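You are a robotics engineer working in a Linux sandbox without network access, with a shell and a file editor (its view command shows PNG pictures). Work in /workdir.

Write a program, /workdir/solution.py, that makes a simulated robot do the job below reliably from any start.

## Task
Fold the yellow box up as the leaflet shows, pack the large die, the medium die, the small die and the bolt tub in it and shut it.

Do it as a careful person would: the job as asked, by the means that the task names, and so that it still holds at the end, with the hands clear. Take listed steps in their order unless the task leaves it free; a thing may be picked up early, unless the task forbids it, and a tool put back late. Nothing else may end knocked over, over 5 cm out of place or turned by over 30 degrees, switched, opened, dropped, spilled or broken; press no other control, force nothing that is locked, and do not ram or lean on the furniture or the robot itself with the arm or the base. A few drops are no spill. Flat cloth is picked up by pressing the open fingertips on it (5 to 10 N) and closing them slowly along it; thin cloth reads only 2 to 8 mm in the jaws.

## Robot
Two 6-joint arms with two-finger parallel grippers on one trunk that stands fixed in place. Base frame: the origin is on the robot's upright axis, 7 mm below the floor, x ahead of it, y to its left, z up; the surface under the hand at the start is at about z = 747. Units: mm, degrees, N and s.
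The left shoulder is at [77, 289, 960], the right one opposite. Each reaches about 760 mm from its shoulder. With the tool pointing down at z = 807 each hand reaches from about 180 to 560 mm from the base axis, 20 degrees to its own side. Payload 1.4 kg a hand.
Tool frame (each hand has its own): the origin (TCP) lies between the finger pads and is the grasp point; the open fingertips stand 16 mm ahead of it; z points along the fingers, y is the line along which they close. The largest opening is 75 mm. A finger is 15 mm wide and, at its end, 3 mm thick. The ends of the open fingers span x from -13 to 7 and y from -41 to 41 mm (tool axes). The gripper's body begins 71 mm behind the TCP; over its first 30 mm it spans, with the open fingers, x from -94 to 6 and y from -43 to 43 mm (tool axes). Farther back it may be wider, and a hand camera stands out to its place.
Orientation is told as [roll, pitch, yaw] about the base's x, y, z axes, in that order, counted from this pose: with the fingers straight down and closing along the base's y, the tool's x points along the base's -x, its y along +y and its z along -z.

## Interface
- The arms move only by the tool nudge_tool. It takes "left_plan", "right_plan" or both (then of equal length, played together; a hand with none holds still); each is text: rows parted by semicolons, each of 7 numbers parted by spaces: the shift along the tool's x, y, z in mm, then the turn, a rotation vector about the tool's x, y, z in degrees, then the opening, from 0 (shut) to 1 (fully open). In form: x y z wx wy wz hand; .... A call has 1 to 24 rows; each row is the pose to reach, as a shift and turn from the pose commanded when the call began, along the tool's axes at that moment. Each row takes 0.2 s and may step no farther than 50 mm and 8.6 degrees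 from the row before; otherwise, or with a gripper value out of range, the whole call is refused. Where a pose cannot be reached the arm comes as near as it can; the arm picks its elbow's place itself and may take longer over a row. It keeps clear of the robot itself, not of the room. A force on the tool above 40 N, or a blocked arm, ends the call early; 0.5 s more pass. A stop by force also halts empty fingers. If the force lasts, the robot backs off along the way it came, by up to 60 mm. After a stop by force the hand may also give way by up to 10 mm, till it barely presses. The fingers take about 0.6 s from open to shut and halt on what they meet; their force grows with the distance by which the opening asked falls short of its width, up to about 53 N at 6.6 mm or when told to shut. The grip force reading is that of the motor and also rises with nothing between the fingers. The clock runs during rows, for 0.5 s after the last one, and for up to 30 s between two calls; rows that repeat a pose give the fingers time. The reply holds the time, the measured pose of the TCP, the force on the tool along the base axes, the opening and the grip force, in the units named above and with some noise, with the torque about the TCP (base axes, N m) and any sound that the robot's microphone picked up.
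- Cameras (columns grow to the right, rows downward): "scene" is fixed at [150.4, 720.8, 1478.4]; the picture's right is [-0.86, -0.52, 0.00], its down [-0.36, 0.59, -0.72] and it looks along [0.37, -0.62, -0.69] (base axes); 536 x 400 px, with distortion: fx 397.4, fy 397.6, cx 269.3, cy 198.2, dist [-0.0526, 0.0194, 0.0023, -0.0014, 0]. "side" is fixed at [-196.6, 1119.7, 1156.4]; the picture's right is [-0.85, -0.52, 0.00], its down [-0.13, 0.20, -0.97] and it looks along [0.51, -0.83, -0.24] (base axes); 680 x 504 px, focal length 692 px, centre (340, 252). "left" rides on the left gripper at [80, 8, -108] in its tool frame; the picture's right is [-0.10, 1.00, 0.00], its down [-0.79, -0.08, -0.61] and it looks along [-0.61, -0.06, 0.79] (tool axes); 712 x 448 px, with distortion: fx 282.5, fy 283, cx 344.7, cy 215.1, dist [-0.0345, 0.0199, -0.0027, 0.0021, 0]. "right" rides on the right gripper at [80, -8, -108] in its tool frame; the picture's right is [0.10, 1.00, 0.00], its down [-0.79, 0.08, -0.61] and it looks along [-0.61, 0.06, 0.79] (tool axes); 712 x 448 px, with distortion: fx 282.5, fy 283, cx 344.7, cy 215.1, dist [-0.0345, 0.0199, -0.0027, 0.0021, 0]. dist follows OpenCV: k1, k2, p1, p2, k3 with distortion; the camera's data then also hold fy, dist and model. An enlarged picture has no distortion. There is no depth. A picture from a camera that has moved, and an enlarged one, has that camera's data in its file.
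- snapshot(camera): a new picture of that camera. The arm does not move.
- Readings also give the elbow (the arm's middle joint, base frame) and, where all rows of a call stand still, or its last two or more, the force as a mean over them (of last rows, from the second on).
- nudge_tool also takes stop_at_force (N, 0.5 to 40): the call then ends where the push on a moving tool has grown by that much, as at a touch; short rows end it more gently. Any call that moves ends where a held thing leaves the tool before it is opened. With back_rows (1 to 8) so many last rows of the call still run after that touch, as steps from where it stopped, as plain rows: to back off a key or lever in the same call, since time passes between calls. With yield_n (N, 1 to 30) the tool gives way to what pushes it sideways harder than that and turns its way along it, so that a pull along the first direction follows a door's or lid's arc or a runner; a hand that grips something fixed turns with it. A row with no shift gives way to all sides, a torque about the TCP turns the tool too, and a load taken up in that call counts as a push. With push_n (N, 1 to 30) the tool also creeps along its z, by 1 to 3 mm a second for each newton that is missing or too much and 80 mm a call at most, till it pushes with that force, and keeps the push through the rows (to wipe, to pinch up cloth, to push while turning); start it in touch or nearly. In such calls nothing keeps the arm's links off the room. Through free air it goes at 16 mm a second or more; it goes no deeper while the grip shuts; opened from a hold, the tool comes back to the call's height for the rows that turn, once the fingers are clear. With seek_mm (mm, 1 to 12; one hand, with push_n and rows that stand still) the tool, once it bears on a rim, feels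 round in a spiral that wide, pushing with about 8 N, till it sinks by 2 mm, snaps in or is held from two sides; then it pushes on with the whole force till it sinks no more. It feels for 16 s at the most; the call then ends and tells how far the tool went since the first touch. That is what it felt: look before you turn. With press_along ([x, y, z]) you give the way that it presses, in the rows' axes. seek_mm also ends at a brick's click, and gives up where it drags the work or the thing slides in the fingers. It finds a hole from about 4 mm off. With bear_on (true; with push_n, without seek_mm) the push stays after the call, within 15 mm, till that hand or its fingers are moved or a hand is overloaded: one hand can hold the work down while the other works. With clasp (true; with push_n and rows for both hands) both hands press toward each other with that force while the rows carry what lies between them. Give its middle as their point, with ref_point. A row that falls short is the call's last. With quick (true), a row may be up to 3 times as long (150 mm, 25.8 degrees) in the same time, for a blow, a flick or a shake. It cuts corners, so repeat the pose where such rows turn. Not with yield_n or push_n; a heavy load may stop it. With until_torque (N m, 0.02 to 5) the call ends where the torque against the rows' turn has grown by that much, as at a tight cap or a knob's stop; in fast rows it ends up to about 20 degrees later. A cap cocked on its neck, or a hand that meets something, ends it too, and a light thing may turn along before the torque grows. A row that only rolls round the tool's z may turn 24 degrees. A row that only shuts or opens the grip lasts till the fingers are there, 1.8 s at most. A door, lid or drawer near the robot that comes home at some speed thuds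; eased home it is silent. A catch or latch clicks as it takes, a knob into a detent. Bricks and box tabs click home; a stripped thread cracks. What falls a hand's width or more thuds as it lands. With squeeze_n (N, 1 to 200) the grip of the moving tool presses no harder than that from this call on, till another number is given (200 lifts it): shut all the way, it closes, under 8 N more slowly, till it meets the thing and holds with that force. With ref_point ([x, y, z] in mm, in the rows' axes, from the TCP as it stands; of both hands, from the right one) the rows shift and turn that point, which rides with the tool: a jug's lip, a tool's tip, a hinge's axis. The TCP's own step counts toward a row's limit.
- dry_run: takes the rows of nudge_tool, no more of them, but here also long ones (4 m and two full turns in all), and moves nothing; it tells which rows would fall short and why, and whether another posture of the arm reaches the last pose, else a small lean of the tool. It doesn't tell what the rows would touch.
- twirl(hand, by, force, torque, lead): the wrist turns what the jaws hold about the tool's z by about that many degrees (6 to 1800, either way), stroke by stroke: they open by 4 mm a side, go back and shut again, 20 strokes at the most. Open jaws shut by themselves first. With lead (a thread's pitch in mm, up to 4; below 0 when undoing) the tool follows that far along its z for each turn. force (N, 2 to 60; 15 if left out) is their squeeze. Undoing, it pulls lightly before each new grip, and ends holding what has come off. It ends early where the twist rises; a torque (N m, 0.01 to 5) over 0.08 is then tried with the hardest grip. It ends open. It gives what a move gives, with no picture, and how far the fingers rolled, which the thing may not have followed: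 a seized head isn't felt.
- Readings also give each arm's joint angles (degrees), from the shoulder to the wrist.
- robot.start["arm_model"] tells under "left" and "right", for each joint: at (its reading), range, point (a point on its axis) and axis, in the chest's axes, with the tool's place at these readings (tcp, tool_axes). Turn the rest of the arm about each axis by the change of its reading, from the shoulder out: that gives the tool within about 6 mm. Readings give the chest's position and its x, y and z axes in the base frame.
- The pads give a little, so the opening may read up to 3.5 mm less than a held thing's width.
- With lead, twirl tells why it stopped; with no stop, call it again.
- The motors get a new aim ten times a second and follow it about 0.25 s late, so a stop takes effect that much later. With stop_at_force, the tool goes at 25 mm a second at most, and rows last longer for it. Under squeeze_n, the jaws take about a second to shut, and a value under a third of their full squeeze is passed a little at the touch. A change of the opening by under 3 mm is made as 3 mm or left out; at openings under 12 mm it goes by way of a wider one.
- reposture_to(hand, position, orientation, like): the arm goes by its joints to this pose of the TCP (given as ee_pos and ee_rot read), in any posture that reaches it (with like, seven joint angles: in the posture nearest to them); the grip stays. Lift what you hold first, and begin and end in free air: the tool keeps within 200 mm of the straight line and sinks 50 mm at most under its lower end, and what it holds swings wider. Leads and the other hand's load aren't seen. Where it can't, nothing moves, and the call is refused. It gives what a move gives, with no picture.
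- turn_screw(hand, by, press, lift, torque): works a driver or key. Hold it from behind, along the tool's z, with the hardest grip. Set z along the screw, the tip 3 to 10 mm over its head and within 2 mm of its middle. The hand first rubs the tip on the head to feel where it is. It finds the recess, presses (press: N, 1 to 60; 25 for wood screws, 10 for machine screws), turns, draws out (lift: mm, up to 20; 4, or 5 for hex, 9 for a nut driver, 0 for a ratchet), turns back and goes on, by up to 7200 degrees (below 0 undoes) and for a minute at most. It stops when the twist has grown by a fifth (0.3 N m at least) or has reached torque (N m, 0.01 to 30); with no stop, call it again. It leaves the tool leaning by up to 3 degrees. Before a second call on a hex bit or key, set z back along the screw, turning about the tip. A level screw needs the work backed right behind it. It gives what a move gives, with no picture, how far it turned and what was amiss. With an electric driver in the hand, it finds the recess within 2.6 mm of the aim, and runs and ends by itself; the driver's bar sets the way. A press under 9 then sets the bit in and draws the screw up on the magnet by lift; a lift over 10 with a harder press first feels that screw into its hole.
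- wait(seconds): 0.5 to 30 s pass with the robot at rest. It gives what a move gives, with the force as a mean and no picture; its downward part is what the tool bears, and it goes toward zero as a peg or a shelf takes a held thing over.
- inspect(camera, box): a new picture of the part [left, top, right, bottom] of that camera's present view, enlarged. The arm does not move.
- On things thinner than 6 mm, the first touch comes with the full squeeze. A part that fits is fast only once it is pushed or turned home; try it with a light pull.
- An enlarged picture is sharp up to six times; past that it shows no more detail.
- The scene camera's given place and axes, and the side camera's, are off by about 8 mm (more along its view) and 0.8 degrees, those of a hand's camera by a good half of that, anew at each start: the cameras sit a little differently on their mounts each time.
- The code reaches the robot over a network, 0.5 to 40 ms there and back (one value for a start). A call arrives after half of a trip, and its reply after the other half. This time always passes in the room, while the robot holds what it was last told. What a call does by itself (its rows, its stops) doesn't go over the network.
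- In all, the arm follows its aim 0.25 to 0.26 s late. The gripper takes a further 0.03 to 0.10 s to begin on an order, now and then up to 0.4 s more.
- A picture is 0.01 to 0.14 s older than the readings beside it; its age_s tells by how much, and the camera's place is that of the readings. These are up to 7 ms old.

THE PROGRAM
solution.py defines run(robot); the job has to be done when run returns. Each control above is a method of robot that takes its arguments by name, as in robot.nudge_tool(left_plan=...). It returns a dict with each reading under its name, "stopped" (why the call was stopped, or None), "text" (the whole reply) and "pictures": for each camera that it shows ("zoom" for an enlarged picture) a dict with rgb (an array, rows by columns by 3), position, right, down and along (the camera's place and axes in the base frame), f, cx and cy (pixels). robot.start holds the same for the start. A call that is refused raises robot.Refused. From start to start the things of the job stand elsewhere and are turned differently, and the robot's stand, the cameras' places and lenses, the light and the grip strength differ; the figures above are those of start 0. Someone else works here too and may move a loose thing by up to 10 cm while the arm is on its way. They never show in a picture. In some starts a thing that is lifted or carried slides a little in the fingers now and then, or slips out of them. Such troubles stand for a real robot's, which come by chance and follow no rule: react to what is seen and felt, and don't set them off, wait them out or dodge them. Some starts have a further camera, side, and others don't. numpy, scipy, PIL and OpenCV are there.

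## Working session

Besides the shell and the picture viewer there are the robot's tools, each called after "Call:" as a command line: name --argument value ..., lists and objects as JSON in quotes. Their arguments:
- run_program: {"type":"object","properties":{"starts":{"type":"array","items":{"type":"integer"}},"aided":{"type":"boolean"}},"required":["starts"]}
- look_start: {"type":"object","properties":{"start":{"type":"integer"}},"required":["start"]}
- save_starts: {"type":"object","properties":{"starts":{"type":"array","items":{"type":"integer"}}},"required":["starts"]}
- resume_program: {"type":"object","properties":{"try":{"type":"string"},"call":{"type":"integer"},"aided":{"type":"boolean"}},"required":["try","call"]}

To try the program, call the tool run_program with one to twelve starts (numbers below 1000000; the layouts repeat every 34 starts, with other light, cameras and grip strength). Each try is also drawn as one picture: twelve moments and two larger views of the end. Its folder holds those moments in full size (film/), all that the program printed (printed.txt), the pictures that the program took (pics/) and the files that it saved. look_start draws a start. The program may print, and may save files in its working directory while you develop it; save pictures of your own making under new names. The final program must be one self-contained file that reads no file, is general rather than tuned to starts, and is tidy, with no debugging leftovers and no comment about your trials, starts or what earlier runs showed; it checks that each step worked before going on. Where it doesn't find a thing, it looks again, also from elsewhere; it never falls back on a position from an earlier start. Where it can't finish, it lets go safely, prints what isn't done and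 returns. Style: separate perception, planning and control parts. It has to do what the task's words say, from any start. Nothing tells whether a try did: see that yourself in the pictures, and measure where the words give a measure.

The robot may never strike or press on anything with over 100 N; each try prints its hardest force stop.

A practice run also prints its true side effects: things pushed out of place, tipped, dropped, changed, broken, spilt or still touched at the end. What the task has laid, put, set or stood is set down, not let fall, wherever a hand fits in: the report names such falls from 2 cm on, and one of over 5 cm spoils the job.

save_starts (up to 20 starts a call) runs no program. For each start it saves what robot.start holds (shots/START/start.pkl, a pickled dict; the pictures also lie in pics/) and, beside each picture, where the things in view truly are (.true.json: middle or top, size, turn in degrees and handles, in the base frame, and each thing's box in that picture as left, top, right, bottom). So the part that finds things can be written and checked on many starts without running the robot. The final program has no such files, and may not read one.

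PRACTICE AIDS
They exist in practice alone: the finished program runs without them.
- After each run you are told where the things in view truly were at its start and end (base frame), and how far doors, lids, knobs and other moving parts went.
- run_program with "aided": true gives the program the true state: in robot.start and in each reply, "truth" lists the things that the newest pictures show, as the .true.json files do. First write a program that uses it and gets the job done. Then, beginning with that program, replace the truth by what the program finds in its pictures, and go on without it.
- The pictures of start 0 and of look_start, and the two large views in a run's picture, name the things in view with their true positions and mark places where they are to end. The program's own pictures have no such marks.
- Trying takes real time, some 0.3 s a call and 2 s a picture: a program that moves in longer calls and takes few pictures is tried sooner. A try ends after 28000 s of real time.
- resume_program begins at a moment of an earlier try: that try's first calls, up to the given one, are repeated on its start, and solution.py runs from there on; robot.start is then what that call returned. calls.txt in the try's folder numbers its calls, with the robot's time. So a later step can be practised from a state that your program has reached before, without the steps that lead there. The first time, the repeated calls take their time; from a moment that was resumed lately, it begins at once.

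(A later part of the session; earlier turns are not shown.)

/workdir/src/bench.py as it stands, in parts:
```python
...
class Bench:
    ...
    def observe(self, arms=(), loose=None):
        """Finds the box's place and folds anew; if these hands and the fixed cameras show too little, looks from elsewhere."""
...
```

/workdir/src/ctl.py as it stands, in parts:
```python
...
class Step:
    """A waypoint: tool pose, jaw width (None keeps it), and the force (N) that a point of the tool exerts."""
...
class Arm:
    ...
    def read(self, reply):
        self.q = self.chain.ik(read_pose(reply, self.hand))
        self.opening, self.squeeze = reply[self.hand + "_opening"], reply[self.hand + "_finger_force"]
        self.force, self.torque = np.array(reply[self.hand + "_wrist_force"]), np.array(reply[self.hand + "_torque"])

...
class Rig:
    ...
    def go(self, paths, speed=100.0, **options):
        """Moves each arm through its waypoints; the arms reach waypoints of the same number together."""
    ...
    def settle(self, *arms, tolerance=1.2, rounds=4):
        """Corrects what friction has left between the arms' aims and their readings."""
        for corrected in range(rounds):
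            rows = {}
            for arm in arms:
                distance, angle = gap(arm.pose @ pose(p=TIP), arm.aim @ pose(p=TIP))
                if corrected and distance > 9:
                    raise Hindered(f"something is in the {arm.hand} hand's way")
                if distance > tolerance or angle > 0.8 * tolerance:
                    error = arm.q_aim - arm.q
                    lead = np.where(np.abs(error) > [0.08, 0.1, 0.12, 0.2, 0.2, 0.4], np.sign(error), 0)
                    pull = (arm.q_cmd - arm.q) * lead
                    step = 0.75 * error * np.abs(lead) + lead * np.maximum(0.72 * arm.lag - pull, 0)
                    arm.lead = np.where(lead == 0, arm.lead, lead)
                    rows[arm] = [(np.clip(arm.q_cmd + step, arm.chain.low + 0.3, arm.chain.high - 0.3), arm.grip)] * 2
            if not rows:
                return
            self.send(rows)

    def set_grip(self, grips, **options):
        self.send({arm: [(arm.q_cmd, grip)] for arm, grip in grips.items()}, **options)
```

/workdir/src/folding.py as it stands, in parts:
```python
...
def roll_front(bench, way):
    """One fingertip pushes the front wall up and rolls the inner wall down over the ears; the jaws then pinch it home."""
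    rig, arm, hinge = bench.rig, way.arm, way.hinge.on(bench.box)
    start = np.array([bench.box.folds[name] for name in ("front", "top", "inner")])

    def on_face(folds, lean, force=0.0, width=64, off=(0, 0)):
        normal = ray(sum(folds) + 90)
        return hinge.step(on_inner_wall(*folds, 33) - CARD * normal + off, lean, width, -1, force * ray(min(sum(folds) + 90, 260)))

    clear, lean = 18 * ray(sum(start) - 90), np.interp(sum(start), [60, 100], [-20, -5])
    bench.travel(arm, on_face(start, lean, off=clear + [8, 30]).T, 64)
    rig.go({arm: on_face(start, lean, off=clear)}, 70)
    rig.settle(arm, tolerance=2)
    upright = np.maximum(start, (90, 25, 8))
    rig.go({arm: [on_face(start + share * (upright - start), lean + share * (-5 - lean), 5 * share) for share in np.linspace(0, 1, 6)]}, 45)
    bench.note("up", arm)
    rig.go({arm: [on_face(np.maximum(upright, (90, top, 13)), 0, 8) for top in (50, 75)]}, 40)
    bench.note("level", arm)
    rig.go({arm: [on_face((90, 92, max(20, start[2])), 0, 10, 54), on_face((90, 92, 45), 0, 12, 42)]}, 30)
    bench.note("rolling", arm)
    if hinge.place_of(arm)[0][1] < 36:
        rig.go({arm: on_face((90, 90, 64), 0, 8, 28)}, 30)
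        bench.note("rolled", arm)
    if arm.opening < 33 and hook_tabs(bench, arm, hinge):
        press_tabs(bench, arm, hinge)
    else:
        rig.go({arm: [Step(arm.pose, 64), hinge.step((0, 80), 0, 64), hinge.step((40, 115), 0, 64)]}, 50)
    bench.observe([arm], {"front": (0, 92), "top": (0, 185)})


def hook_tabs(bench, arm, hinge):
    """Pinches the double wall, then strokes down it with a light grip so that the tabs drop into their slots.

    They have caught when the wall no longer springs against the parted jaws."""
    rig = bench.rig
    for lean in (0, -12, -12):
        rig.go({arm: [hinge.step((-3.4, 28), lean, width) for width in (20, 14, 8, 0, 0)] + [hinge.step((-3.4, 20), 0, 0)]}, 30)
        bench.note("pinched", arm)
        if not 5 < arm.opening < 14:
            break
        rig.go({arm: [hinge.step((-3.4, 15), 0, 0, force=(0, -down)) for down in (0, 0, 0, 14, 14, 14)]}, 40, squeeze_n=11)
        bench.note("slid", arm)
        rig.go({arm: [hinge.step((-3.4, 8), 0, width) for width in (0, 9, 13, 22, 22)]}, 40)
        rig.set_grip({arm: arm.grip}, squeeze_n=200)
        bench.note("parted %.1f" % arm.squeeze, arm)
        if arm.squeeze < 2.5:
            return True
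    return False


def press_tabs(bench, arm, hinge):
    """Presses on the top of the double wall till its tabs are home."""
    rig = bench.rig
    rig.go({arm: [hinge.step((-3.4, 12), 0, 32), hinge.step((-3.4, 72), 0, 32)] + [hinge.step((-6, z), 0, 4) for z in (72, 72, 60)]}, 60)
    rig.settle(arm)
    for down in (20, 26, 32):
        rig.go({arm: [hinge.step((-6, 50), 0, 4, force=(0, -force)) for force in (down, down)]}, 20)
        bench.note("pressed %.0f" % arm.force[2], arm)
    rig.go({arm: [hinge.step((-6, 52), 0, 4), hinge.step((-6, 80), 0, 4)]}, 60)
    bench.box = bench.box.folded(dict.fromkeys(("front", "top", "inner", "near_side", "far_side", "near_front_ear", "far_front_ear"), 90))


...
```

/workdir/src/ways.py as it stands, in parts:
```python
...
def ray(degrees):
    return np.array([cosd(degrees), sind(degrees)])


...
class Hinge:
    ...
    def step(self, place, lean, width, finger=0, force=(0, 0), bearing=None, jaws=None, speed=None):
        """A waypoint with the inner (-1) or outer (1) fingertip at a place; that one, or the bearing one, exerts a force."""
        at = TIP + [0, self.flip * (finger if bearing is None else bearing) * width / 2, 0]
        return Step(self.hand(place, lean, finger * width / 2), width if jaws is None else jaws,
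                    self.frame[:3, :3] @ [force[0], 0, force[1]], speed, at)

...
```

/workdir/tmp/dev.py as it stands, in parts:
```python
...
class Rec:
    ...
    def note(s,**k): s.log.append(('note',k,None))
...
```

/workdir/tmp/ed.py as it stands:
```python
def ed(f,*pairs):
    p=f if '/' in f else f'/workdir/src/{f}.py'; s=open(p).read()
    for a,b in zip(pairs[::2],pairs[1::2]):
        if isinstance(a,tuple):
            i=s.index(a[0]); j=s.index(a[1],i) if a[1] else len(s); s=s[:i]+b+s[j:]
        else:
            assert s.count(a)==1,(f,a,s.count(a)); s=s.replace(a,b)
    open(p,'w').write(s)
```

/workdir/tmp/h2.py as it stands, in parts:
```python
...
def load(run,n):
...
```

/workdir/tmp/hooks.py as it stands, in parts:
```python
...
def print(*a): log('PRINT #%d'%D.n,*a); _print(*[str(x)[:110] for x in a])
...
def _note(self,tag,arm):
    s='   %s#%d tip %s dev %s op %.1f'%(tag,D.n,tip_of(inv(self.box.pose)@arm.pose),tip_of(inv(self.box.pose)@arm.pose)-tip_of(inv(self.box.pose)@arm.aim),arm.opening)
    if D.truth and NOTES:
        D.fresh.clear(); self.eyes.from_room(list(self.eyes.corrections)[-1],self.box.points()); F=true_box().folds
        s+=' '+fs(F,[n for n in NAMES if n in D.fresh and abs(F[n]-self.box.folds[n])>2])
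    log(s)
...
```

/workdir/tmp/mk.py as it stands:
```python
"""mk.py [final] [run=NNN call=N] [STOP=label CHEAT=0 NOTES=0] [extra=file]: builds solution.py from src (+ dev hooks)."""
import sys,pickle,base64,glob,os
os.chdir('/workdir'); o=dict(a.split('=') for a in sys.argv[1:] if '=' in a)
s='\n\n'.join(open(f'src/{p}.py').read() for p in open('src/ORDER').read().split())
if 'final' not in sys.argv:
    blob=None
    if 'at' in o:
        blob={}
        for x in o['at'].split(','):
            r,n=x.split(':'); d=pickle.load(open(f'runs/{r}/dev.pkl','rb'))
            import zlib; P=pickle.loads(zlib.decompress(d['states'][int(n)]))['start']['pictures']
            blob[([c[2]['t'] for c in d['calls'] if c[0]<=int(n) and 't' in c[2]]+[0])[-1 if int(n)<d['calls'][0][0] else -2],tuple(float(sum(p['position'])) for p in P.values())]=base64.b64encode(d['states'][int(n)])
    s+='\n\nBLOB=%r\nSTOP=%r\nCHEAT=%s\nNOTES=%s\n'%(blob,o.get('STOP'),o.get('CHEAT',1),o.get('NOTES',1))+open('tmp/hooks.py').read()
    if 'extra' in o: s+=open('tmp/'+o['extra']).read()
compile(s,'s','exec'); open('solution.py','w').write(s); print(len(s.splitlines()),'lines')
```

```bash
cd /workdir && python3 tmp/lg.py 113 | cut -c1-260 | head -60
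```

```text
== 113_start21 
#532 roll r:
   up#543 tip [ -1.1 -78.8  75.9] dev [-1.1  1.7 -4.6] op 63.8 front=90 top=43 inner=5 nfe=96 ffe=96
   level#545 tip [ -1.9 -67.9  50.6] dev [-1.9 -4.  -3.6] op 63.8 front=91 top=56 inner=42 ns=84 nfe=98 fs=84 ffe=98
   rolling#547 tip [ -3.5 -58.1   3.2] dev [ -3.5   2.9 -25.1] op 42.0 front=87 top=78 inner=63 ns=88 nfe=89 fs=88 ffe=89
   rolled#549 tip [ -2.5 -59.6   4.2] dev [ -2.4   1.9 -18.1] op 28.8 front=88 top=79 inner=76 ns=88 nfe=90 fs=88 ffe=90
   pinched#552 tip [  1.5 -69.8  13.4] dev [ 1.6 -1.7 -9.1] op 8.8 front=90 top=72 inner=108 ns=88 nfe=90 fs=88 ffe=90
   slid#554 tip [ -0.6 -71.    9.2] dev [-0.6 -2.9 -8.4] op 8.8 front=90 top=72 inner=108 ns=88 nfe=90 fs=88 ffe=90
   parted 0.6#557 tip [  3.1 -63.7  11. ] dev [3.1 4.4 0.4] op 22.2 front=88 top=66 inner=97 ns=88 nfe=90 fs=88 ffe=90
   pressed 25#561 tip [ -2.5 -67.1  46.5] dev [-2.5 -1.6 -6. ] op 5.1 front=52 top=45 inner=78 ns=90 nfe=89 fs=90 ffe=88
   pressed 27#563 tip [ -3.6 -69.2  40.9] dev [ -3.5  -3.7 -11.7] op 5.1 front=52 top=44 inner=79 ns=90 nfe=90 fs=91 ffe=89
   pressed 34#565 tip [ -4.8 -69.5  38.6] dev [ -4.8  -4.  -13.9] op 5.1 front=52 top=41 inner=82 ns=91 nfe=91 fs=91 ffe=90 26,152 [#570 front=51(seen 26) top=42(seen 14) inner=63(seen 137)]
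#571 roll r:
   up#586 tip [ -1.9 -75.   46.3] dev [-1.9 -8.8 -0.3] op 62.7 front=81 top=46 inner=67 ns=92 nfe=117 ffe=89
   level#588 tip [ -1.1 -73.8  46.7] dev [-1.1 -1.2 16.8] op 62.7 front=82 top=46 inner=67 ns=92 nfe=118 ffe=89
   rolling#590 tip [ -2.8 -62.6  44.4] dev [-2.8 -1.6 16.1] op 41.4 front=83 top=45 inner=67 ns=92 nfe=118 ffe=89 34,16 [#595 ag0.62 front=51(seen 34) top=42(seen 11) inner=63(seen 5)]
#596 roll r:
   up#607 tip [ -1.6 -74.1  45.7] dev [-1.6 -7.9 -0.9] op 62.9 front=83 top=46 inner=67 ns=92 nfe=116 fs=87 ffe=89
   level#609 tip [ -1.5 -72.9  45.7] dev [-1.5 -0.3 15.8] op 62.7 front=84 top=46 inner=67 ns=92 nfe=116 fs=87 ffe=89
   rolling#611 tip [ -2.9 -61.7  43.2] dev [-2.9 -0.7 14.9] op 41.6 front=85 inner=69 ns=92 nfe=115 fs=87 ffe=89 33,18 [#616 ag0.62 front=51(seen 33) top=42(seen 18) inner=63(seen 0)]
PRINT #617 Not done: the roll does not fold
END #623 t=1179 wall 178
```

```bash
cd /workdir && cat > tmp/e.py <<'EOF'
exec(open('tmp/ed.py').read())
ed('folding', ('''    for lean in (0, -12, -12):''','''def press_tabs('''),
'''    for lean, squeeze in ((0, 7), (0, 10), (-12, 7), (-12, 5)):
        rig.go({arm: [hinge.step((-3.4, 24), lean, width, force=(0, up)) for width, up in ((20, 8), (14, 8), (8, 0), (0, 0), (0, 0))]
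                + [hinge.step((-3.4, 20), 0, 0)]}, 30)
        bench.note("pinched", arm)
        if not 5 < arm.opening < 14:
            break
        rig.set_grip({arm: 0}, squeeze_n=squeeze)
        bench.note("eased", arm)
        rig.go({arm: [hinge.step((-3.4, 5), 0, 0, force=(0, -down)) for down in (22, 22, 22)]}, 40)
        bench.note("slid", arm)
        rig.go({arm: [hinge.step((-3.4, 2), 0, width, force=(0, -down)) for width, down in ((0, 5), (13, 5), (26, 0), (26, 0))]}, 40)
        rig.go({arm: [hinge.step((-3.4, 8), 0, width) for width in (26, 17, 17)]}, 40, squeeze_n=200)
        bench.note("parted %.1f" % arm.squeeze, arm)
        if arm.squeeze < 3.5:
            return True
    return False


''')
EOF
python3 tmp/e.py; sed -i "s/s+=' '+fs(F,\[n for n in NAMES if n in D.fresh and abs(F\[n\]-self.box.folds\[n\])>2\])/s+=' '+fs(F,[n for n in NAMES if n in D.fresh and abs(F[n]-self.box.folds[n])>2 and not('ear' in n and abs(F[n]-90)<2)])/" tmp/hooks.py; python3 tmp/mk.py at=111_start21:530 STOP=lid
```

```text
2439 lines
```

Call:
resume_program --try "111_start21" --call 530 --aided true

```text
start 21: the program ran to its end; ended at 1611 s after 313 calls; force stops 0; side effects: none; picture: runs/114_start21/film.png
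truly, at the start (base frame, mm): yellow box middle [431.0, 101.0, 747.0], turned 10.0 degrees; large die middle [468.0, -178.0, 762.0], turned -132.0 degrees; yellow box inside top [431.0, 102.0, 748.0], turned 10.0 degrees; medium die middle [274.0, -77.0, 760.0], turned 166.0 degrees; small die middle [359.0, -219.0, 759.0], turned 170.0 degrees; bolt tub middle [445.0, -95.0, 761.0], turned 6.0 degrees; yellow box left side middle [322.0, 82.0, 747.0], turned to 0.0 degrees (shut 90.0, open 0.0); yellow box left back ear middle [306.0, 176.0, 747.0], turned to 0.0 degrees (shut 90.0, open 0.0); yellow box left front ear middle [339.0, -14.0, 747.0], turned to -0.0 degrees (shut 90.0, open 0.0); yellow box back wall middle [415.0, 195.0, 747.0], turned to -0.0 degrees (shut 90.0, open 0.0); yellow box front wall middle [448.0, 6.0, 747.0], turned to -0.0 degrees (shut 90.0, open 0.0); yellow box wall top middle [452.0, -21.0, 747.0], turned to -0.0 degrees (shut 90.0, open 0.0); yellow box left lid wing middle [300.0, 270.0, 747.0], turned to 0.0 degrees (shut 90.0, open 0.0); yellow box inner wall middle [457.0, -47.0, 747.0], turned to 0.0 degrees (shut 90.0, open 0.0); yellow box lid middle [399.0, 284.0, 747.0], turned to -0.0 degrees (shut 90.0, open 0.0); yellow box right side middle [540.0, 120.0, 747.0], turned to 0.0 degrees (shut 90.0, open 0.0)
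truly, at the end (base frame, mm): yellow box middle [414.0, 115.0, 747.0], turned 11.0 degrees; large die middle [468.0, -178.0, 762.0], turned -132.0 degrees; yellow box inside top [414.0, 116.0, 748.0], turned 11.0 degrees; medium die middle [274.0, -77.0, 760.0], turned 166.0 degrees; small die middle [359.0, -219.0, 759.0], turned 170.0 degrees; bolt tub middle [445.0, -95.0, 761.0], turned 6.0 degrees; yellow box left side middle [329.0, 99.0, 771.0], turned to 88.7 degrees (shut 90.0, open 0.0); yellow box left front ear middle [370.0, 37.0, 772.0], turned to 89.6 degrees (shut 90.0, open 0.0); yellow box wall top middle [427.0, 47.0, 796.0], turned to 80.5 degrees (shut 90.0, open 0.0); yellow box inner wall middle [426.0, 51.0, 772.0], turned to 98.5 degrees (shut 90.0, open 0.0); yellow box front wall middle [428.0, 44.0, 771.0], turned to 89.5 degrees (shut 90.0, open 0.0); yellow box left back ear middle [343.0, 171.0, 771.0], turned to 90.1 degrees (shut 90.0, open 0.0); yellow box right front ear middle [484.0, 58.0, 772.0], turned to 89.6 degrees (shut 90.0, open 0.0); yellow box right side middle [500.0, 131.0, 771.0], turned to 88.7 degrees (shut 90.0, open 0.0); yellow box back wall middle [397.0, 209.0, 747.0], turned to -0.0 degrees (shut 90.0, open 0.0); yellow box right back ear middle [461.0, 192.0, 771.0], turned to 92.1 degrees (shut 90.0, open 0.0)
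truly, parts that move: yellow box left side turns from 90 (shut) to 0 (open) degrees: 0 at the start, 0 to 89.3 on the way, 88.7 at the end; yellow box left back ear turns from 90 (shut) to 0 (open) degrees: 0 at the start, 0 to 90.6 on the way, 90.1 at the end; yellow box left front ear turns from 90 (shut) to 0 (open) degrees: -0 at the start, -0 to 97.5 on the way, 89.6 at the end; yellow box back wall turns from 90 (shut) to 0 (open) degrees: -0 at the start, -1.1 to 1.5 on the way, -0 at the end; yellow box front wall turns from 90 (shut) to 0 (open) degrees: -0 at the start, -0 to 91.1 on the way, 89.5 at the end; yellow box wall top turns from 90 (shut) to 0 (open) degrees: -0 at the start, -0 to 91.6 on the way, 80.5 at the end; yellow box left lid wing turns from 90 (shut) to 0 (open) degrees: 0 at the start, 0 to 161.9 on the way, 96.3 at the end; yellow box inner wall turns from 90 (shut) to 0 (open) degrees: 0 at the start, 0 to 107 on the way, 98.5 at the end
Trying again: something is in the left hand's way
```

```bash
cd /workdir && python3 tmp/lg.py 114 | cut -c1-260 | head -60
```

```text
== 114_start21 
#532 roll r:
   up#544 tip [ -1.4 -79.2  75.6] dev [-1.4  1.4 -4.9] op 63.8 front=90 top=42 inner=5 nfe=95 ffe=96
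   level#546 tip [ -2.5 -68.6  51.2] dev [-2.5 -4.7 -3. ] op 63.8 front=91 top=55 inner=42 ns=84 nfe=98 fs=84 ffe=98
   rolling#548 tip [ -3.6 -60.1   3.5] dev [ -3.6   0.9 -24.9] op 42.0 front=88 top=87 inner=58 fs=89
   rolled#550 tip [ -2.9 -60.4   4.3] dev [ -2.9   1.1 -18. ] op 26.8 front=89 top=92 inner=66 fs=89
   pinched#552 tip [ -0.1 -72.2  10.8] dev [ -0.1  -4.1 -11.7] op 8.6 front=90 top=73 inner=107 back=2 fs=89
   eased#554 tip [ -0.2 -72.3  10.5] dev [ -0.1  -4.3 -12. ] op 9.2 front=90 top=74 inner=107 back=1 fs=89
   slid#556 tip [ -3.9 -76.3  -2.5] dev [ -3.8  -8.2 -10. ] op 9.2 front=90 top=77 inner=103 fs=89
   parted 0.1#559 tip [  1.8 -72.4  11.3] dev [ 1.8 -4.3  0.8] op 16.9 front=90 top=77 inner=102 fs=89
   [566] click, click 
   pressed 26#566 tip [ -3.3 -71.5  46.4] dev [-3.2 -6.  -6.1] op 4.0 front=90 top=80 inner=98 fs=89
   pressed 30#568 tip [ -4.3 -73.3  41. ] dev [ -4.3  -7.8 -11.5] op 4.0 front=90 top=81 inner=98 fs=89
   pressed 34#570 tip [ -5.5 -74.7  39.3] dev [ -5.5  -9.2 -13.3] op 4.0 front=90 top=81 inner=98 fs=89 90,170 [#575 top=81(seen 16) inner=98(seen 153)] 89,171 [#585 top=81(seen 18) inner=98(seen 153)]
  examined#585 front=89 top=81 inner=98 ns=89 nfe=90 nbe=90 fs=89 ffe=92 fbe=92
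#585 near_wing l: 1 1 1 3 22 36 80 97
#701 far_wing l: 20
   settle#724 l [2.3, 7.5, 3.6] 39 [#733 moved 9/1]
#733 far_wing l:
   settle#737 l [2.3, 2.6, 6.2] 83
#746 far_wing l: 97
#756 carry l to (400,120,10)
   settle#758 l [10.0, 9.6]
PRINT #758 Trying again: something is in the left hand's way
  examined#770 front=88 top=31 inner=168 ns=89 nfe=88 nbe=91 nw=97 fs=89 ffe=88 fbe=92 fw=97 WAS top=81 inner=100
   find#772 2 ['s2', 'm1', 'l1', 'b2']
   find#774 3 ['m1', 'l5', 's4', 'b2']
   find#776 4 ['m1', 's4', 'l0', 'b1']
#776 carry l to (400,120,10)
#787 flap l: 20 33 [#815 moved 9/0] 58 62
  examined#835 front=89 top=80 inner=98 flap=62 ns=88 nfe=91 nbe=89 nw=97 fs=90 ffe=90 fbe=92 fw=97
  examined#843 front=89 top=81 inner=99 flap=63 ns=88 nfe=91 nbe=89 nw=97 fs=90 ffe=90 fbe=91 fw=96
END #843 t=1611 wall 579
```

```bash
cd /workdir && cat tmp/h2.py | head -30; python3 - <<'EOF'
import pickle,numpy as np
d=pickle.load(open('runs/114_start21/dev.pkl','rb'))
for n,k,r in d['calls']:
    if (756<=n<=759 or 720<=n<=724 or 734<=n<=737) and 'left_ee_pos' in r: print(n,k[:5],r['left_ee_pos'],r['left_joint angles'],r['left_wrist_force'],[x for x in r if 'reach' in x])
EOF
cat src/track.py
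```

```text
"""h2.py RUN call: loads a checkpoint as bench b (offline)"""
exec(open('/workdir/tmp/lib.py').read()); import zlib,time
def load(run,n):
    d=pickle.load(open(glob.glob(f'/workdir/runs/{run}/dev.pkl')[0],'rb')); S=pickle.loads(zlib.decompress(d['states'][n])); st=S['start']
    for p in st['pictures'].values(): p['rgb']=np.zeros(p['rgb'],np.uint8)
    b=Bench(type('R',(),dict(start=st)))
    for a,x in zip(b.rig.arms,S['arms']): x.pop('chain'); a.__dict__.update(x)
    b.room=Room(*S['room'][0]); b.room.items=[Item(n) for n in ITEM_PROFILES]
    for i,x in zip(b.room.items,S['room'][1]): i.place=x['place']
    b.box=Box(*S['box']); b.rests=S['rests']; b.eyes.corrections=S['corr']; return b,d
721 nudge [565.4, 235.0, 800.1] [14.9, 55.2, 0.0, 67.1, 53.2, 98.5, -104.5] [4.6, -1.2, -2.2] []
722 nudge [571.3, 232.7, 785.7] [14.9, 56.0, 0.0, 69.2, 48.2, 98.5, -104.5] [-2.0, -0.2, 1.3] []
723 nudge [566.9, 234.6, 777.5] [14.9, 57.0, 0.0, 69.2, 48.6, 98.5, -104.5] [-5.7, 1.5, 2.0] []
724 nudge [568.9, 232.8, 780.7] [15.0, 57.0, 0.0, 68.5, 49.1, 98.5, -104.5] [-7.3, 1.7, 0.7] []
734 nudge [558.0, 239.4, 816.4] [14.6, 49.8, 0.0, 73.5, 50.3, 98.5, -106.0] [8.0, -2.8, -1.0] []
735 nudge [557.9, 239.5, 796.8] [14.5, 51.2, 0.0, 75.8, 46.1, 98.5, -106.0] [-0.2, -0.7, 2.6] []
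736 nudge [556.4, 237.8, 794.0] [14.8, 51.5, 0.0, 75.8, 46.2, 98.5, -105.9] [-4.2, 1.1, 1.6] []
737 nudge [555.0, 240.3, 790.6] [14.5, 52.0, 0.0, 75.7, 46.4, 98.5, -105.9] [-7.0, 1.9, 0.6] []
757 nudge [358.1, 57.2, 823.4] [38.5, 39.5, 0.0, 87.3, 51.3, 90.9, 8.8] [-0.3, 0.9, 0.3] []
758 nudge [358.1, 59.6, 825.2] [38.2, 39.4, 0.0, 87.1, 52.0, 90.7, 8.8] [-1.3, -0.9, -2.5] []
759 nudge [355.7, 62.0, 823.5] [38.1, 39.5, 0.0, 87.4, 52.3, 90.6, 9.0] [0.4, -0.5, 1.2] []
CARRIES = np.array([[crease in lineage(name) for crease in NAMES] for name in NAMES])
EDGE_CONTRAST, SURPRISE = 20.0, 10.0
FOLD_RANGES = ([{name: (-3, 112)} for name in ("near_side", "far_side")] + [{"front": (-3, 93), "top": (-5, 185)}]
               + [{name: (-30, 118)} for name in NAMES if name.endswith("ear")] + [{"back": (-3, 93), "lid": (-15, 100)}]
               + [{name: (-3, 112)} for name in ("near_wing", "far_wing", "flap")])


def card_met(frames, eye, targets):
    """For rays from the eye through targets, how far (mm) past the target each panel is met; infinite where it isn't."""
    R, p = frames[:, :3, :3], frames[:, None, :3, 3]
    start, way = (eye - p) @ R, (targets - eye) @ R
    share = (CARD / 2 - start[..., 2]) / np.where(np.abs(way[..., 2]) < 1e-6, 1e-6, way[..., 2])
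    met = panel_at(start[..., :2] + share[..., None] * way[..., :2]) == np.arange(len(frames))[:, None]
    return np.where(met & (share > 0), (share - 1) * np.linalg.norm(targets - eye, axis=1), np.inf).T


class Edges:
    """The rims of the named panels that a view ought to show, and how far off (mm) it shows an edge for each."""

    def __init__(self, view, box, names, reach):
        frames, eye = np.array(list(box.panels.values())), view.pose[:3, 3]
        folds = np.abs([box.folds[name] for name in NAMES])
        chosen = np.isin(RIM_PANEL, [NAMES.index(name) for name in names])
        chosen &= (RIM_BEYOND < 0) | (folds[np.maximum(RIM_PANEL, RIM_BEYOND)] > 25)
        panel, cut = RIM_PANEL[chosen], RIM_BEYOND[chosen] < 0
        R = frames[panel, :3, :3]
        points, outward, face = turned(R, RIM_POINT[chosen]) + frames[panel, :3, 3], turned(R, RIM_NORMAL[chosen]), R[..., 2]
        sight = unit(eye - points)
        facing = (sight * face).sum(1)
        points = points + face * np.sign(facing)[:, None] * CARD / 2
        across = unit(np.cross(sight, np.cross(outward, face))) * np.sign(facing)[:, None]
        own = np.eye(len(NAMES), dtype=bool)[panel]
        covered = ((card_met(frames, eye, points) < 0) & ~own).any(1)
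        backed = (np.isfinite(card_met(frames, eye, points + 2.5 * across)) & ~own).any(1)
        shown = view.sees(points) & view.sees(points + 3 * across) & ~covered & (np.abs(facing) > 0.08) & (cut | ~backed)
        self.panel, self.points, self.across, self.backed = panel[shown], points[shown], across[shown], backed[shown]
        self.measure(view, reach)

    def measure(self, view, reach):
        pixels = view.project(self.points)
        per_mm = view.project(self.points + self.across) - pixels
        self.grain = np.maximum(1 / (np.linalg.norm(per_mm, axis=1) + 1e-6), 0.6)
        steps = np.linspace(-reach, reach, 2 * int(np.clip(2.5 * reach, 4, 30)) + 1)
        inner, outer = (sample(view.smooth, pixels[:, None] + per_mm[:, None] * (steps + s * self.grain[:, None])[..., None])
                        for s in (-1.3, 1.3))
        drop = yellowness(inner) - yellowness(outer)
        shading = 0.8 * np.abs(inner[..., 1] - outer[..., 1]) * (np.minimum(yellowness(inner), yellowness(outer)) > 35)
        contrast = np.where(self.backed[:, None], np.maximum(drop, shading), drop)
        k, rows = (contrast * (1 - 0.3 * (steps / reach) ** 2))[:, 1:-1].argmax(1) + 1, np.arange(len(pixels))
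        a, b, c = (contrast[rows, k + i] for i in (-1, 0, 1))
        self.offset = steps[k] + (steps[1] - steps[0]) * np.clip(0.5 * (a - c) / np.minimum(a - 2 * b + c, -1e-6), -1, 1)
        self.found = b > EDGE_CONTRAST
        self.strength = np.clip(b / EDGE_CONTRAST - 0.5, 0, 1)

    def score(self):
        """Rims that are shown count for this shape of the box, missing ones against it."""
        return (self.strength - np.where(self.backed, 0.3, 0.5)).sum()


def edge_rows(edges, box, view):
    """How the edges move with the box's shift and turn and its folds, and with the camera's turn and shift."""
    frames = box.panels
    axes = np.array([frames[name][:3, :3] @ [*PANELS[name][2], 0] for name in NAMES])
    pivots = np.array([apply(frames[name], [*PANELS[name][1], CARD / 2]) for name in NAMES])
    axes[0] = [0, 0, 1]
    turns = (np.cross(axes, edges.points[:, None] - pivots) * edges.across[:, None]).sum(-1) * CARRIES[edges.panel]
    camera = np.c_[np.radians(np.cross(edges.points - view.pose[:3, 3], edges.across)), edges.across]
    return np.c_[edges.across[:, :2], np.radians(turns)], -camera


def fit_box(box, views, reaches, place_spread, fold_spread, names=NAMES):
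    """Fits the box, and the views' poses within their spread, to the edges. Gives it and the doubt about each fold."""
    spread = np.concatenate([np.array([1, 1, 0.3]) * place_spread, [fold_spread.get(name, 0.01) for name in NAMES[1:]]]
                            + [view.spread for view in views])
    total, count = np.zeros(len(spread)), len(NAMES) + 2
    for reach in reaches:
        rows, offsets, grains = [], [], []
        for k, view in enumerate(views):
            edges = Edges(view, box, names, reach)
            row = np.zeros((len(edges.points), len(spread)))
            row[:, :count], row[:, count + 6 * k:count + 6 * k + 6] = edge_rows(edges, box, view)
            used = edges.found & ((reach < 5) | ~edges.backed)
            rows.append(row[used]), offsets.append(edges.offset[used]), grains.append(edges.grain[used])
        J, offset, grain = np.vstack(rows), np.concatenate(offsets), np.concatenate(grains)
        step = np.zeros(len(spread))
        for scale in (0.6, 0.3, 0.2, 0.2):
            weight = 1 / (1 + ((offset - J @ step) / (scale * reach + 0.2 * grain)) ** 2) / (2.5 * grain + 0.2 * reach) ** 2
            H = (J.T * weight) @ J + np.diag(spread ** -2.0)
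            step = np.linalg.solve(H, (J.T * weight) @ offset - total / spread ** 2)
        total += step
        box = Box(level_pose(*(box.pose[:3, 3] + [*step[:2], 0]), yaw_of(box.pose) + step[2]),
                  {name: box.folds[name] + change for name, change in zip(NAMES[1:], step[3:])})
        for view, change in zip(views, step[count:].reshape(-1, 6)):
            view.pose = pose(nudged(change)[:3, :3] @ view.pose[:3, :3], view.pose[:3, 3] + change[3:])
    return box, dict(zip(NAMES, np.sqrt(np.diag(np.linalg.inv(H)))[2:]))


def agreement(box, views, names=NAMES):
    """The share of the box's outline that the views show where it ought to be, and the number of such points."""
    edges = [Edges(view, box, names, 3.0) for view in views]
    good = np.concatenate([(e.found & (np.abs(e.offset) < 0.7 + 0.6 * e.grain))[~e.backed] for e in edges])
    return good.sum() / max(len(good), 1), good.sum()


def search_place(box, views, span=130.0, turn=45.0):
    """The place near its last one at which most of the box falls on yellow."""
    body = apply(inv(box.pose), box.points())[::17]
    shifts = np.array(list(product(np.linspace(-span, span, 27), np.linspace(-span, span, 27), [0]))) + box.pose[:3, 3]
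    masks = [cv2.GaussianBlur((yellowness(view.smooth) > 45).astype(np.float32), (0, 0), 2) for view in views]
    best = (-np.inf, box)
    for yaw in yaw_of(box.pose) + np.linspace(-turn, turn, 19):
        points = body @ rot("z", yaw).T + shifts[:, None]
        score = sum(np.where(view.sees(points), sample(mask, view.project(points)), 0.75).sum(1) for view, mask in zip(views, masks))
        if score.max() > best[0]:
            best = (score.max(), box.moved(level_pose(*shifts[score.argmax()], yaw)))
    return best[1]


def likeness(box, views, names):
    return sum(Edges(view, box, names, 1.6).score() for view in views)


def search_fold(box, views, name, low, high, apart=()):
    """The box with one crease at the angle that the views bear out best. The front wall's top counts as one with the next."""
    names = [panel for panel in carried_by(name) if panel not in apart]
    angles = np.arange(low, high + 1, 2.5)
    if name == "top":
        name, shapes = "roll", [{"top": share * angle, "inner": (1 - share) * angle} for angle in angles for share in (0.1, 0.5, 0.75, 0.97)]
    else:
        shapes = [{name: angle} for angle in angles]
    return max(map(box.folded, shapes), key=lambda b: likeness(b, views, names) - 0.05 * abs(b.folds[name] - box.folds[name]))


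def search_folds(box, views, loose):
    """The box fitted to the views after a search through the range of each loose crease."""
    for name, (low, high) in loose.items():
        later = [crease for crease in loose if name in lineage(crease)[1:]]
        box = search_fold(box, views, name, low, high, carried_by(*later))
    return fit_box(box, views, (4.5, 3, 2, 1.5), 3, {name: 15 if name in loose else 4 for name in NAMES})[0]


def is_missing(box, views, name):
    """Whether the views lack much of the rim that they ought to show of a panel."""
    shown = np.concatenate([Edges(view, box, ["inner" if name == "top" else name], 1.6).strength for view in views])
    return shown.sum() < max(0.6 * len(shown), 10)


def track_box(box, views, loose):
    """Follows the box from its expected state; loose gives the range of each crease that may be far from that."""
    steady = [name for name in NAMES if name not in carried_by(*loose)]
    cameras, expected = [view.pose for view in views], box
    box = fit_box(box, views, (14, 9, 6, 4, 2.5), 15, {}, steady)[0]
    if agreement(box, views, steady)[0] < 0.45:
        for view, camera in zip(views, cameras):
            view.pose = camera
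        box = fit_box(search_place(expected, views), views, (14, 9, 6, 4, 2.5), 15, {}, steady)[0]
    return search_folds(box, views, loose)


def review_folds(box, views):
    """The box with any crease put right that the views clearly show at quite another angle."""
    for ranges in FOLD_RANGES:
        other = search_folds(box, [copy(view) for view in views], ranges)
        if likeness(other, views, NAMES) > likeness(box, views, NAMES) + SURPRISE and not is_missing(other, views, list(ranges)[-1]):
            box = other
    return box
```

```bash
cd /workdir && cat > tmp/e.py <<'EOF'
exec(open('tmp/ed.py').read())
ed('ctl','if corrected and distance > 9:','if corrected and distance > max(9, 21 - 6 * corrected):')
ed('folding', ('''    for down in (20, 26, 32):''','''    rig.go({arm: [hinge.step((-6, 52), 0, 4)'''),
'''    for down in (18, 28):
        rig.go({arm: [hinge.step((-6, 50), 0, 4, force=(0, -down))] * 2}, 20)
        bench.note("pressed", arm)
        if rig.heard.count("click") > 1:
            break
''',
'''    else:
        rig.go({arm: [Step(arm.pose, 64), hinge.step((0, 80), 0, 64), hinge.step((40, 115), 0, 64)]}, 50)
    bench.observe([arm], {"front": (0, 92), "top": (0, 185)})
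''','''    else:
        rig.go({arm: [Step(arm.pose, 64), hinge.step((0, 80), 0, 64), hinge.step((40, 115), 0, 64)]}, 50)
    bench.observe([arm], {} if rig.heard.count("click") > 1 else {"front": (0, 92), "top": (0, 185)})
''',
'''    clear, lean = 18 * ray(sum(start) - 90), np.interp''','''    rig.heard = ""
    clear, lean = 18 * ray(sum(start) - 90), np.interp''',
'''        bench.note("eased", arm)
''','')
EOF
python3 tmp/e.py; python3 tmp/mk.py at=114_start21:843; cat src/packing.py; sed -n 110,170p src/job.py
```

```text
2441 lines
def take_up(bench, item, places):
    """Finds an item close by, grips it and lifts it. Gives the arm, the place to take it to and the tool pose there."""
    rig, width = bench.rig, min(2 * item.radius + GRIP_ROOM, JAWS)
    for _ in range(4):
        arm, grip, place, release, _ = best_transfer(bench.room, bench.box, rig.arms, item, places)
        bench.make_way(arm, np.array([grip, release]))
        bench.travel(arm, grip @ APPROACH, width)
        rig.settle(arm, tolerance=3)
        seen_at, likeness, _ = pinpoint(item, item.place, [bench.eyes.from_hand(arm)], bench.box)
        if likeness > ITEM_SEEN and np.linalg.norm(seen_at - item.place) < 10:
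            break
        bench.find([item])
    else:
        raise Hindered(f"the {item.name} does not stay in sight")
    grip, item.place = pose(p=seen_at - item.place) @ grip, seen_at
    rig.go({arm: [grip @ APPROACH, grip @ pose(p=(0, 0, -10))]}, 60)
    rig.settle(arm, tolerance=2)
    rig.go({arm: grip}, 40)
    rig.set_grip({arm: 0}, squeeze_n=25 if item.lidded else 45)
    bench.note("gripped", arm)
    check_hold(arm, item)
    item.place = None
    rig.go({arm: Step(arm.pose_at(raised(arm, grip, bench.room.level + 50)), force=(0, 0, item.weight))}, 80)
    return arm, place, release


def check_hold(arm, item):
    if arm.opening < item.radius:
        raise Hindered(f"the {item.name} is not in the hand")


def transfer(bench, item, places):
    """Takes an item to the best of some places and sets it down there."""
    rig = bench.rig
    arm, place, release = take_up(bench, item, places)
    bench.travel(arm, above(release, OVER_WALL), weight=item.weight)
    bench.note("carried", arm)
    rig.settle(arm, tolerance=2)
    check_hold(arm, item)
    rig.go({arm: [Step(above(release, 8), force=(0, 0, item.weight)), Step(release, force=(0, 0, -3), speed=15)]}, 50)
    bench.note("down", arm)
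    check_hold(arm, item)
    width = arm.opening + 12
    rig.go({arm: [Step(release, width)] * 3 + [above(release, OVER_WALL)]}, 70, squeeze_n=200)
    item.place = place
    rig.set_grip({arm: 1})
    item.place, likeness, _ = pinpoint(item, place, [bench.eyes.from_hand(arm)], bench.box)
    if likeness < ITEM_SEEN:
        bench.find([item])


def set_aside(bench, item):
    """Stands an item on a free part of the table that is easy to reach."""
    transfer(bench, item, free_places(bench.room, bench.box, bench.rig.right, item))


def is_packed(box, item):
    return (np.abs(apply(inv(box.pose), item.place)[:2] - [0, 2]) + item.radius < [74, 54]).all()


def pack(bench, item):
    """Puts an item into a free corner of the box; one that stands too far off is first brought nearer."""
    room, box = bench.room, bench.box
    corners = free_corners(room, box, item)
    if best_transfer(room, box, bench.rig.arms, item, corners)[-1] > 25 and not item.fetched:
        item.fetched = True
        set_aside(bench, item)
    else:
        transfer(bench, item, corners)


def shut_lid(bench, lowering, tucking):
    """One hand lowers the lid, the other tucks its flap in behind the front wall, and the first presses it home."""
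    rig, upper, lower = bench.rig, lowering.arm, tucking.arm
    bench.make_way(upper, bench.box.pose @ lowering.keys)
    _, lid, along = raise_back_wall(bench, lowering)
    hinge = lowering.hinge.on(bench.box)
    rig.go({upper: [on_lid(hinge, 90, *stage, -35) for stage in np.linspace((lid, along), (66, 95), 6)[1:]]}, 50)
    rig.settle(upper, tolerance=2)
    bench.box = bench.box.folded({"back": 90, "lid": 66})
    bench.travel(lower, tucking.hinge.on(bench.box).hand((45, 95), -40), 0)
    bench.observe([lower], {"back": (70, 95), "lid": (40, 90), "flap": (30, 100)})
    hinge, front = lowering.hinge.on(bench.box), tucking.hinge.on(bench.box)

    def tuck(outward, up, push=0.0):
        return front.step((outward, up), -40, 0, force=(-push, 0))

    rig.go({lower: tuck(28, 94)})
    rig.settle(lower, tolerance=2)
    rig.go({lower: [tuck(6, 84), tuck(-8, 75, 1.5), tuck(-21, 71, 2)]}, 30)
    bench.note("tucked", lower)
    rig.go({upper: on_lid(hinge, 90, 80, 95, -35, 1), lower: tuck(-14, 56, 2)}, 20)
    bench.note("lowered", upper)
    rig.go({lower: [tuck(8, 64), tuck(60, 100)]}, 50)
    rig.go({upper: [on_lid(hinge, 90, 90, 100, -35, 2), on_lid(hinge, 90, 92, 100, -35, 8)]}, 30)
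    bench.note("home", upper)
    rig.go({upper: [on_lid(hinge, 90, angle, 100, -35) for angle in (90, 70, 50, 20)]}, 50)
    bench.box = bench.box.folded({"back": 90, "lid": 89, "flap": 90})
    rig.take(rig.robot.wait(seconds=5))
    bench.observe([lower, upper], {"back": (30, 95), "lid": (10, 95)})

def last_moves(rig):
    return [lid_lowering(rig.left), flap_tucking(rig.right), stowing(rig.right)]


def pack_next(bench):
    """Packs the first item that is not in the box; tells whether a last look shows them all in it."""
    left = [item for item in bench.room.items if not is_packed(bench.box, item)]
    if len(left) == len(bench.room.items) and not bring_in_reach(bench, [[last_moves(bench.rig)]]):
        return False
    if left:
        pack(bench, left[0])
    else:
        bench.find(bench.room.items)
    bench.observe([bench.rig.right])
    return not left and all(is_packed(bench.box, item) for item in bench.room.items)


def shut_next(bench):
    """Shuts the lid unless the cameras show it shut, and tells whether they do."""
    if not is_shut(bench.box):
        shut_lid(bench, *(best_way(bench.room, bench.box, move, bench.rig.arms)[0] for move in last_moves(bench.rig)[:2]))
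    return is_shut(bench.box)


def is_shut(box):
    return box.folds["back"] > 82 and box.folds["back"] + box.folds["lid"] > 175


def do_job(bench):
    bench.survey()
    stages = folding_stages(bench)
    for k, stage in enumerate(stages):
        if not persist(bench, partial(fold_next, bench, stage, sum(stages[k + 1:], [])), 12 + 14 * len(stage)):
            raise GiveUp("the box is not folded up")
    if not persist(bench, partial(pack_next, bench), 26):
        raise GiveUp("the box is not packed")
    if not persist(bench, partial(shut_next, bench), 4):
        raise GiveUp("the lid does not stay shut")


def run(robot):
    bench = Bench(robot)
    try:
        do_job(bench)
        print("The box is folded, packed and shut.")
    except (GiveUp, Hindered, robot.Refused) as trouble:
        print("Not done:", trouble)
        bench.let_go()
    for arm in bench.rig.arms:
        with suppress(Hindered, robot.Refused):
            bench.park(arm)
```

Call:
resume_program --try "114_start21" --call 843 --aided true

```text
start 21: the program ran to its end; ended at 2224 s after 303 calls; force stops 0; side effects: none; picture: runs/115_start21/film.png
truly, at the start (base frame, mm): yellow box middle [431.0, 101.0, 747.0], turned 10.0 degrees; large die middle [468.0, -178.0, 762.0], turned -132.0 degrees; yellow box inside top [431.0, 102.0, 748.0], turned 10.0 degrees; medium die middle [274.0, -77.0, 760.0], turned 166.0 degrees; small die middle [359.0, -219.0, 759.0], turned 170.0 degrees; bolt tub middle [445.0, -95.0, 761.0], turned 6.0 degrees; yellow box left side middle [322.0, 82.0, 747.0], turned to 0.0 degrees (shut 90.0, open 0.0); yellow box left back ear middle [306.0, 176.0, 747.0], turned to 0.0 degrees (shut 90.0, open 0.0);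 yellow box left front ear middle [339.0, -14.0, 747.0], turned to -0.0 degrees (shut 90.0, open 0.0); yellow box back wall middle [415.0, 195.0, 747.0], turned to -0.0 degrees (shut 90.0, open 0.0); yellow box front wall middle [448.0, 6.0, 747.0], turned to -0.0 degrees (shut 90.0, open 0.0); yellow box wall top middle [452.0, -21.0, 747.0], turned to -0.0 degrees (shut 90.0, open 0.0); yellow box left lid wing middle [300.0, 270.0, 747.0], turned to 0.0 degrees (shut 90.0, open 0.0); yellow box inner wall middle [457.0, -47.0, 747.0], turned to 0.0 degrees (shut 90.0, open 0.0); yellow box lid middle [399.0, 284.0, 747.0], turned to -0.0 degrees (shut 90.0, open 0.0); yellow box right side middle [540.0, 120.0, 747.0], turned to 0.0 degrees (shut 90.0, open 0.0)
truly, at the end (base frame, mm): yellow box middle [313.0, -168.0, 747.0], turned -6.0 degrees; large die middle [281.0, -128.0, 765.0], turned -171.0 degrees; yellow box inside top [313.0, -166.0, 748.0], turned -6.0 degrees; medium die middle [354.0, -130.0, 763.0], turned 130.0 degrees; small die middle [351.0, -186.0, 762.0], turned -111.0 degrees; bolt tub middle [275.0, -181.0, 764.0], turned 90.0 degrees; yellow box right front ear middle [364.0, -242.0, 771.0], turned to 89.6 degrees (shut 90.0, open 0.0); yellow box wall top middle [307.0, -236.0, 796.0], turned to 79.8 degrees (shut 90.0, open 0.0); yellow box front wall middle [306.0, -239.0, 771.0], turned to 89.5 degrees (shut 90.0, open 0.0); yellow box inner wall middle [307.0, -232.0, 772.0], turned to 99.2 degrees (shut 90.0, open 0.0); yellow box right side middle [400.0, -176.0, 771.0], turned to 89.0 degrees (shut 90.0, open 0.0); yellow box left front ear middle [249.0, -230.0, 771.0], turned to 89.6 degrees (shut 90.0, open 0.0); yellow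 box right lid wing middle [401.0, -110.0, 848.0], turned to 91.9 degrees (shut 90.0, open 0.0); yellow box lid flap middle [320.0, -101.0, 933.0], turned to -10.4 degrees (shut 90.0, open 0.0); yellow box lid middle [322.0, -84.0, 849.0], turned to 52.5 degrees (shut 90.0, open 0.0); yellow box right back ear middle [380.0, -107.0, 771.0], turned to 92.7 degrees (shut 90.0, open 0.0)
truly, parts that move: yellow box left side turns from 90 (shut) to 0 (open) degrees: 0 at the start, 0 to 89.3 on the way, 89 at the end; yellow box left back ear turns from 90 (shut) to 0 (open) degrees: 0 at the start, 0 to 100.7 on the way, 94.9 at the end; yellow box left front ear turns from 90 (shut) to 0 (open) degrees: -0 at the start, -0 to 97.5 on the way, 89.6 at the end; yellow box back wall turns from 90 (shut) to 0 (open) degrees: -0 at the start, -1.1 to 90.7 on the way, 64.4 at the end; yellow box front wall turns from 90 (shut) to 0 (open) degrees: -0 at the start, -0 to 91.1 on the way, 89.5 at the end; yellow box wall top turns from 90 (shut) to 0 (open) degrees: -0 at the start, -0 to 91.6 on the way, 79.8 at the end; yellow box left lid wing turns from 90 (shut) to 0 (open) degrees: 0 at the start, 0 to 161.9 on the way, 91.5 at the end; yellow box inner wall turns from 90 (shut) to 0 (open) degrees: 0 at the start, 0 to 107 on the way, 99.2 at the end
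Not done: the lid does not stay shut
```

```bash
cd /workdir && python3 tmp/lg.py 115 | cut -c1-260 | head -70
```

```text
== 115_start21 
#845 lid l:
   lifted#855 tip [ 40.6 148.2 180.4] dev [ 0.6  0.6 -4.2] op 2.4 back=55 lid=11 flap=39 18,2,51
#861 back l:
   pushed#871 tip [-32.7  48.1 136. ] dev [ 2.3 28.4 -7.2] op 0.0 back=91 lid=14 38,2 [#876 ag0.62]
#877 t=1692 pack -
#877 carry l to (325,20,-10)  [#889 ag0.69]
#889 t=1716 pack -
   spot#893 large die shift [-4.  -6.5] like 0.94 err 7
   gripped#896 tip [ 157.9 -181.7    8.9] dev [ 1.1  0.3 -0.1] op 44.2 
   carried#899 tip [-39.9  36.4  71.3] dev [-1.4  7.1  3.3] op 44.2 
   down#905 tip [-40.5  29.8  14. ] dev [-2.   0.5  2. ] op 44.2 
   spot#909 large die shift [-1.5 -2. ] like 0.91 err 1  [#912 ag0.67]
#912 t=1747 pack -
   spot#918 medium die shift [ 2.5 -4.5] like 0.92 err 5
   gripped#921 tip [ -45.6 -112.3    8. ] dev [-0.2  0.1 -1. ] op 37.2 
   carried#924 tip [40.  31.2 65.2] dev [ 2.6  1.2 -2.8] op 37.2 
   down#930 tip [33.4 30.   7.6] dev [-3.9  0.1 -4.4] op 37.2 
   spot#934 medium die shift [-3.5  3.5] like 0.93 err 5  [#937 ag0.62]
#937 t=1779 pack -
   spot#941 small die shift [-16.    3.5] like 0.03 err 70
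   find#943 2 ['s1']
   find#945 3 ['s1']
   spot#948 small die shift [-4.  -4.5] like 0.95 err 5
   gripped#951 tip [ 108.8 -232.8    7.9] dev [ 0.1  0.4 -1.1] op 32.3 
   carried#954 tip [ 32.5 -20.7  67.4] dev [-4.5  3.3 -0.6] op 32.3 
   down#958 tip [ 36.3 -24.2  12.6] dev [-0.7 -0.2  0.6] op 32.3 
   spot#962 small die shift [-0.5  0. ] like 0.95 err 1
#965 t=1813 pack -
   spot#967 bolt tub shift [-1.5 -4. ] like 0.96 err 5
   gripped#970 tip [ 120.3 -102.2    7.1] dev [-0.7 -0.2 -1.9] op 38.5 
   carried#973 tip [-39.2 -23.4  66.1] dev [-2.2  0.6 -1.9] op 38.5 
   down#978 tip [-38.1 -25.8  12.8] dev [-1.1 -1.9  0.8] op 38.5 
   spot#982 bolt tub shift [-1.  0.] like 0.85 err 1
#985 t=1838 pack -
   find#987 2 ['m0', 'l0', 'b0']
   find#989 3 ['m3', 'l3', 's2', 'b3']  [#992 ag0.69]
#992 t=1844 shut - 91,64,64 [#1002 ag0.46 flap=51(seen 64)] 92,90,80 [#1010 ag0.39 back=70(seen 92) lid=38(seen 90) flap=51(seen 80)]
  examined#1010 front=92 top=150 inner=5 back=73 lid=47 flap=50 ns=88 nfe=89 nbe=89 nw=92 fs=89 ffe=89 fbe=90 fw=97 WAS top=81 inner=101 lid=38 nw=96
   tucked#1012 tip [  0.1 -44.6  75.3] dev [0.1 5.9 2.8] op 0.0 back=50
   lowered#1018 tip [-12.7  19.8  76.1] dev [-12.7  40.    9.7] op 0.0 back=91 lid=59 flap=44 nbe=93
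   home#1021 tip [ -2.1 -22.3  52.8] dev [-2.1  4.5  6.3] op 0.0 back=91 lid=88 flap=-8 nbe=94 fbe=94 40,49 [#1028 ag0.07 moved 89/1 back=56(seen 40) flap=-5(seen 90) POSE OFF 73.7/0.5]
#1028 t=1933 shut - 91,85,80 [#1036 ag0.34 lid=67(seen 85) flap=-5(seen 80)] 90,88,97 [#1044 ag0.32 lid=48(seen 88) flap=-5(seen 97)]
  examined#1044 front=90 top=81 inner=101 back=91 lid=50 flap=-6 ns=89 nfe=90 nbe=90 nw=96 fs=89 ffe=90 fbe=90 fw=96
   tucked#1046 tip [ -0.3 -45.6  73.7] dev [-0.3  4.9  1.2] op 0.0 
   lowered#1052 tip [-9.6  1.8 70.8] dev [-9.6 22.   4.4] op 0.0 lid=66 flap=-60 nbe=93
   home#1055 tip [ -2.6 -20.6  53. ] dev [-2.6  6.3  6.5] op 0.0 lid=88 flap=-11 nbe=93 44,43 [#1062 ag0.10 moved 97/0 back=54(seen 44) lid=52(seen 43) flap=-9(seen 90) POSE OFF 78.9/0.4] 66,12 [#1070 ag0.03 moved 65/26 lid=50(seen 12) flap=-9(seen 90) nbe=100
  examined#1070 front=92 top=81 inner=101 back=72 lid=48 flap=-9 ns=86 nfe=90 nbe=98 nw=99 fs=89 ffe=91 fbe=93 fw=101 WAS back=66 ns=91 nw=94 fw=96
#1070 t=2038 shut - 91,69,58 [#1079 ag0.37 flap=-8(seen 58)] 92,88,75 [#1087 ag0.47 lid=50(seen 88) flap=-6(seen 75) nbe=89(seen 100)]
  examined#1087 front=85 top=80 inner=101 back=90 lid=57 flap=-7 ns=89 nfe=91 nbe=88 nw=94 fs=88 ffe=90 fbe=92 fw=97 WAS lid=50
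   tucked#1089 tip [ -0.3 -45.2  73.9] dev [-0.3  5.3  1.4] op 0.0 front=90
   lowered#1096 tip [-6.  -1.3 73.6] dev [-6.  18.9  7.2] op 0.0 front=90 lid=60 flap=-60 nbe=93 nw=92
   home#1099 tip [ -2.7 -19.8  53.9] dev [-2.7  7.   7.4] op 0.0 front=90 lid=88 flap=-20 nbe=93 nw=92 fbe=94 90,75 [#1106 ag0.51 moved 42/3 flap=-3(seen 90)]
#1106 t=2140 shut - 89,90,30 [#1117 ag0.04 moved 184/35 back=78(seen 89) lid=59(seen 90) flap=-2(seen 30) POSE OFF 140.8/33.9]
   tucked#1121 tip [ -2.  -46.5  71.5] dev [-2.  4. -1.] op 0.0 fw=93
   lowered#1123 tip [ 2.8  1.  73. ] dev [ 2.8 21.2  6.6] op 0.0 back=91 lid=72 flap=-54 fw=93
   home#1126 tip [ -1.1 -19.6  55.6] dev [-1.1  7.3  9.1] op 0.0 back=91 lid=88 flap=-19 nw=92 fw=93 30,50 [#1133 ag0.07 moved 92/6 back=59(seen 30) lid=57(seen 50) flap=-11(seen 90) POSE OFF 88.7/5.3] 39,19 [#1141 ag0.02 moved 150/17 back=64(seen 39) lid=52(s
  examined#1141 front=89 top=80 inner=101 back=63 lid=55 flap=-11 ns=87 nfe=107 nbe=93 nw=99 fs=90 ffe=90 fbe=93 fw=89 WAS nfe=91 nw=95
PRINT #1141 Not done: the lid does not stay shut
END #1146 t=2224 wall 1172
```

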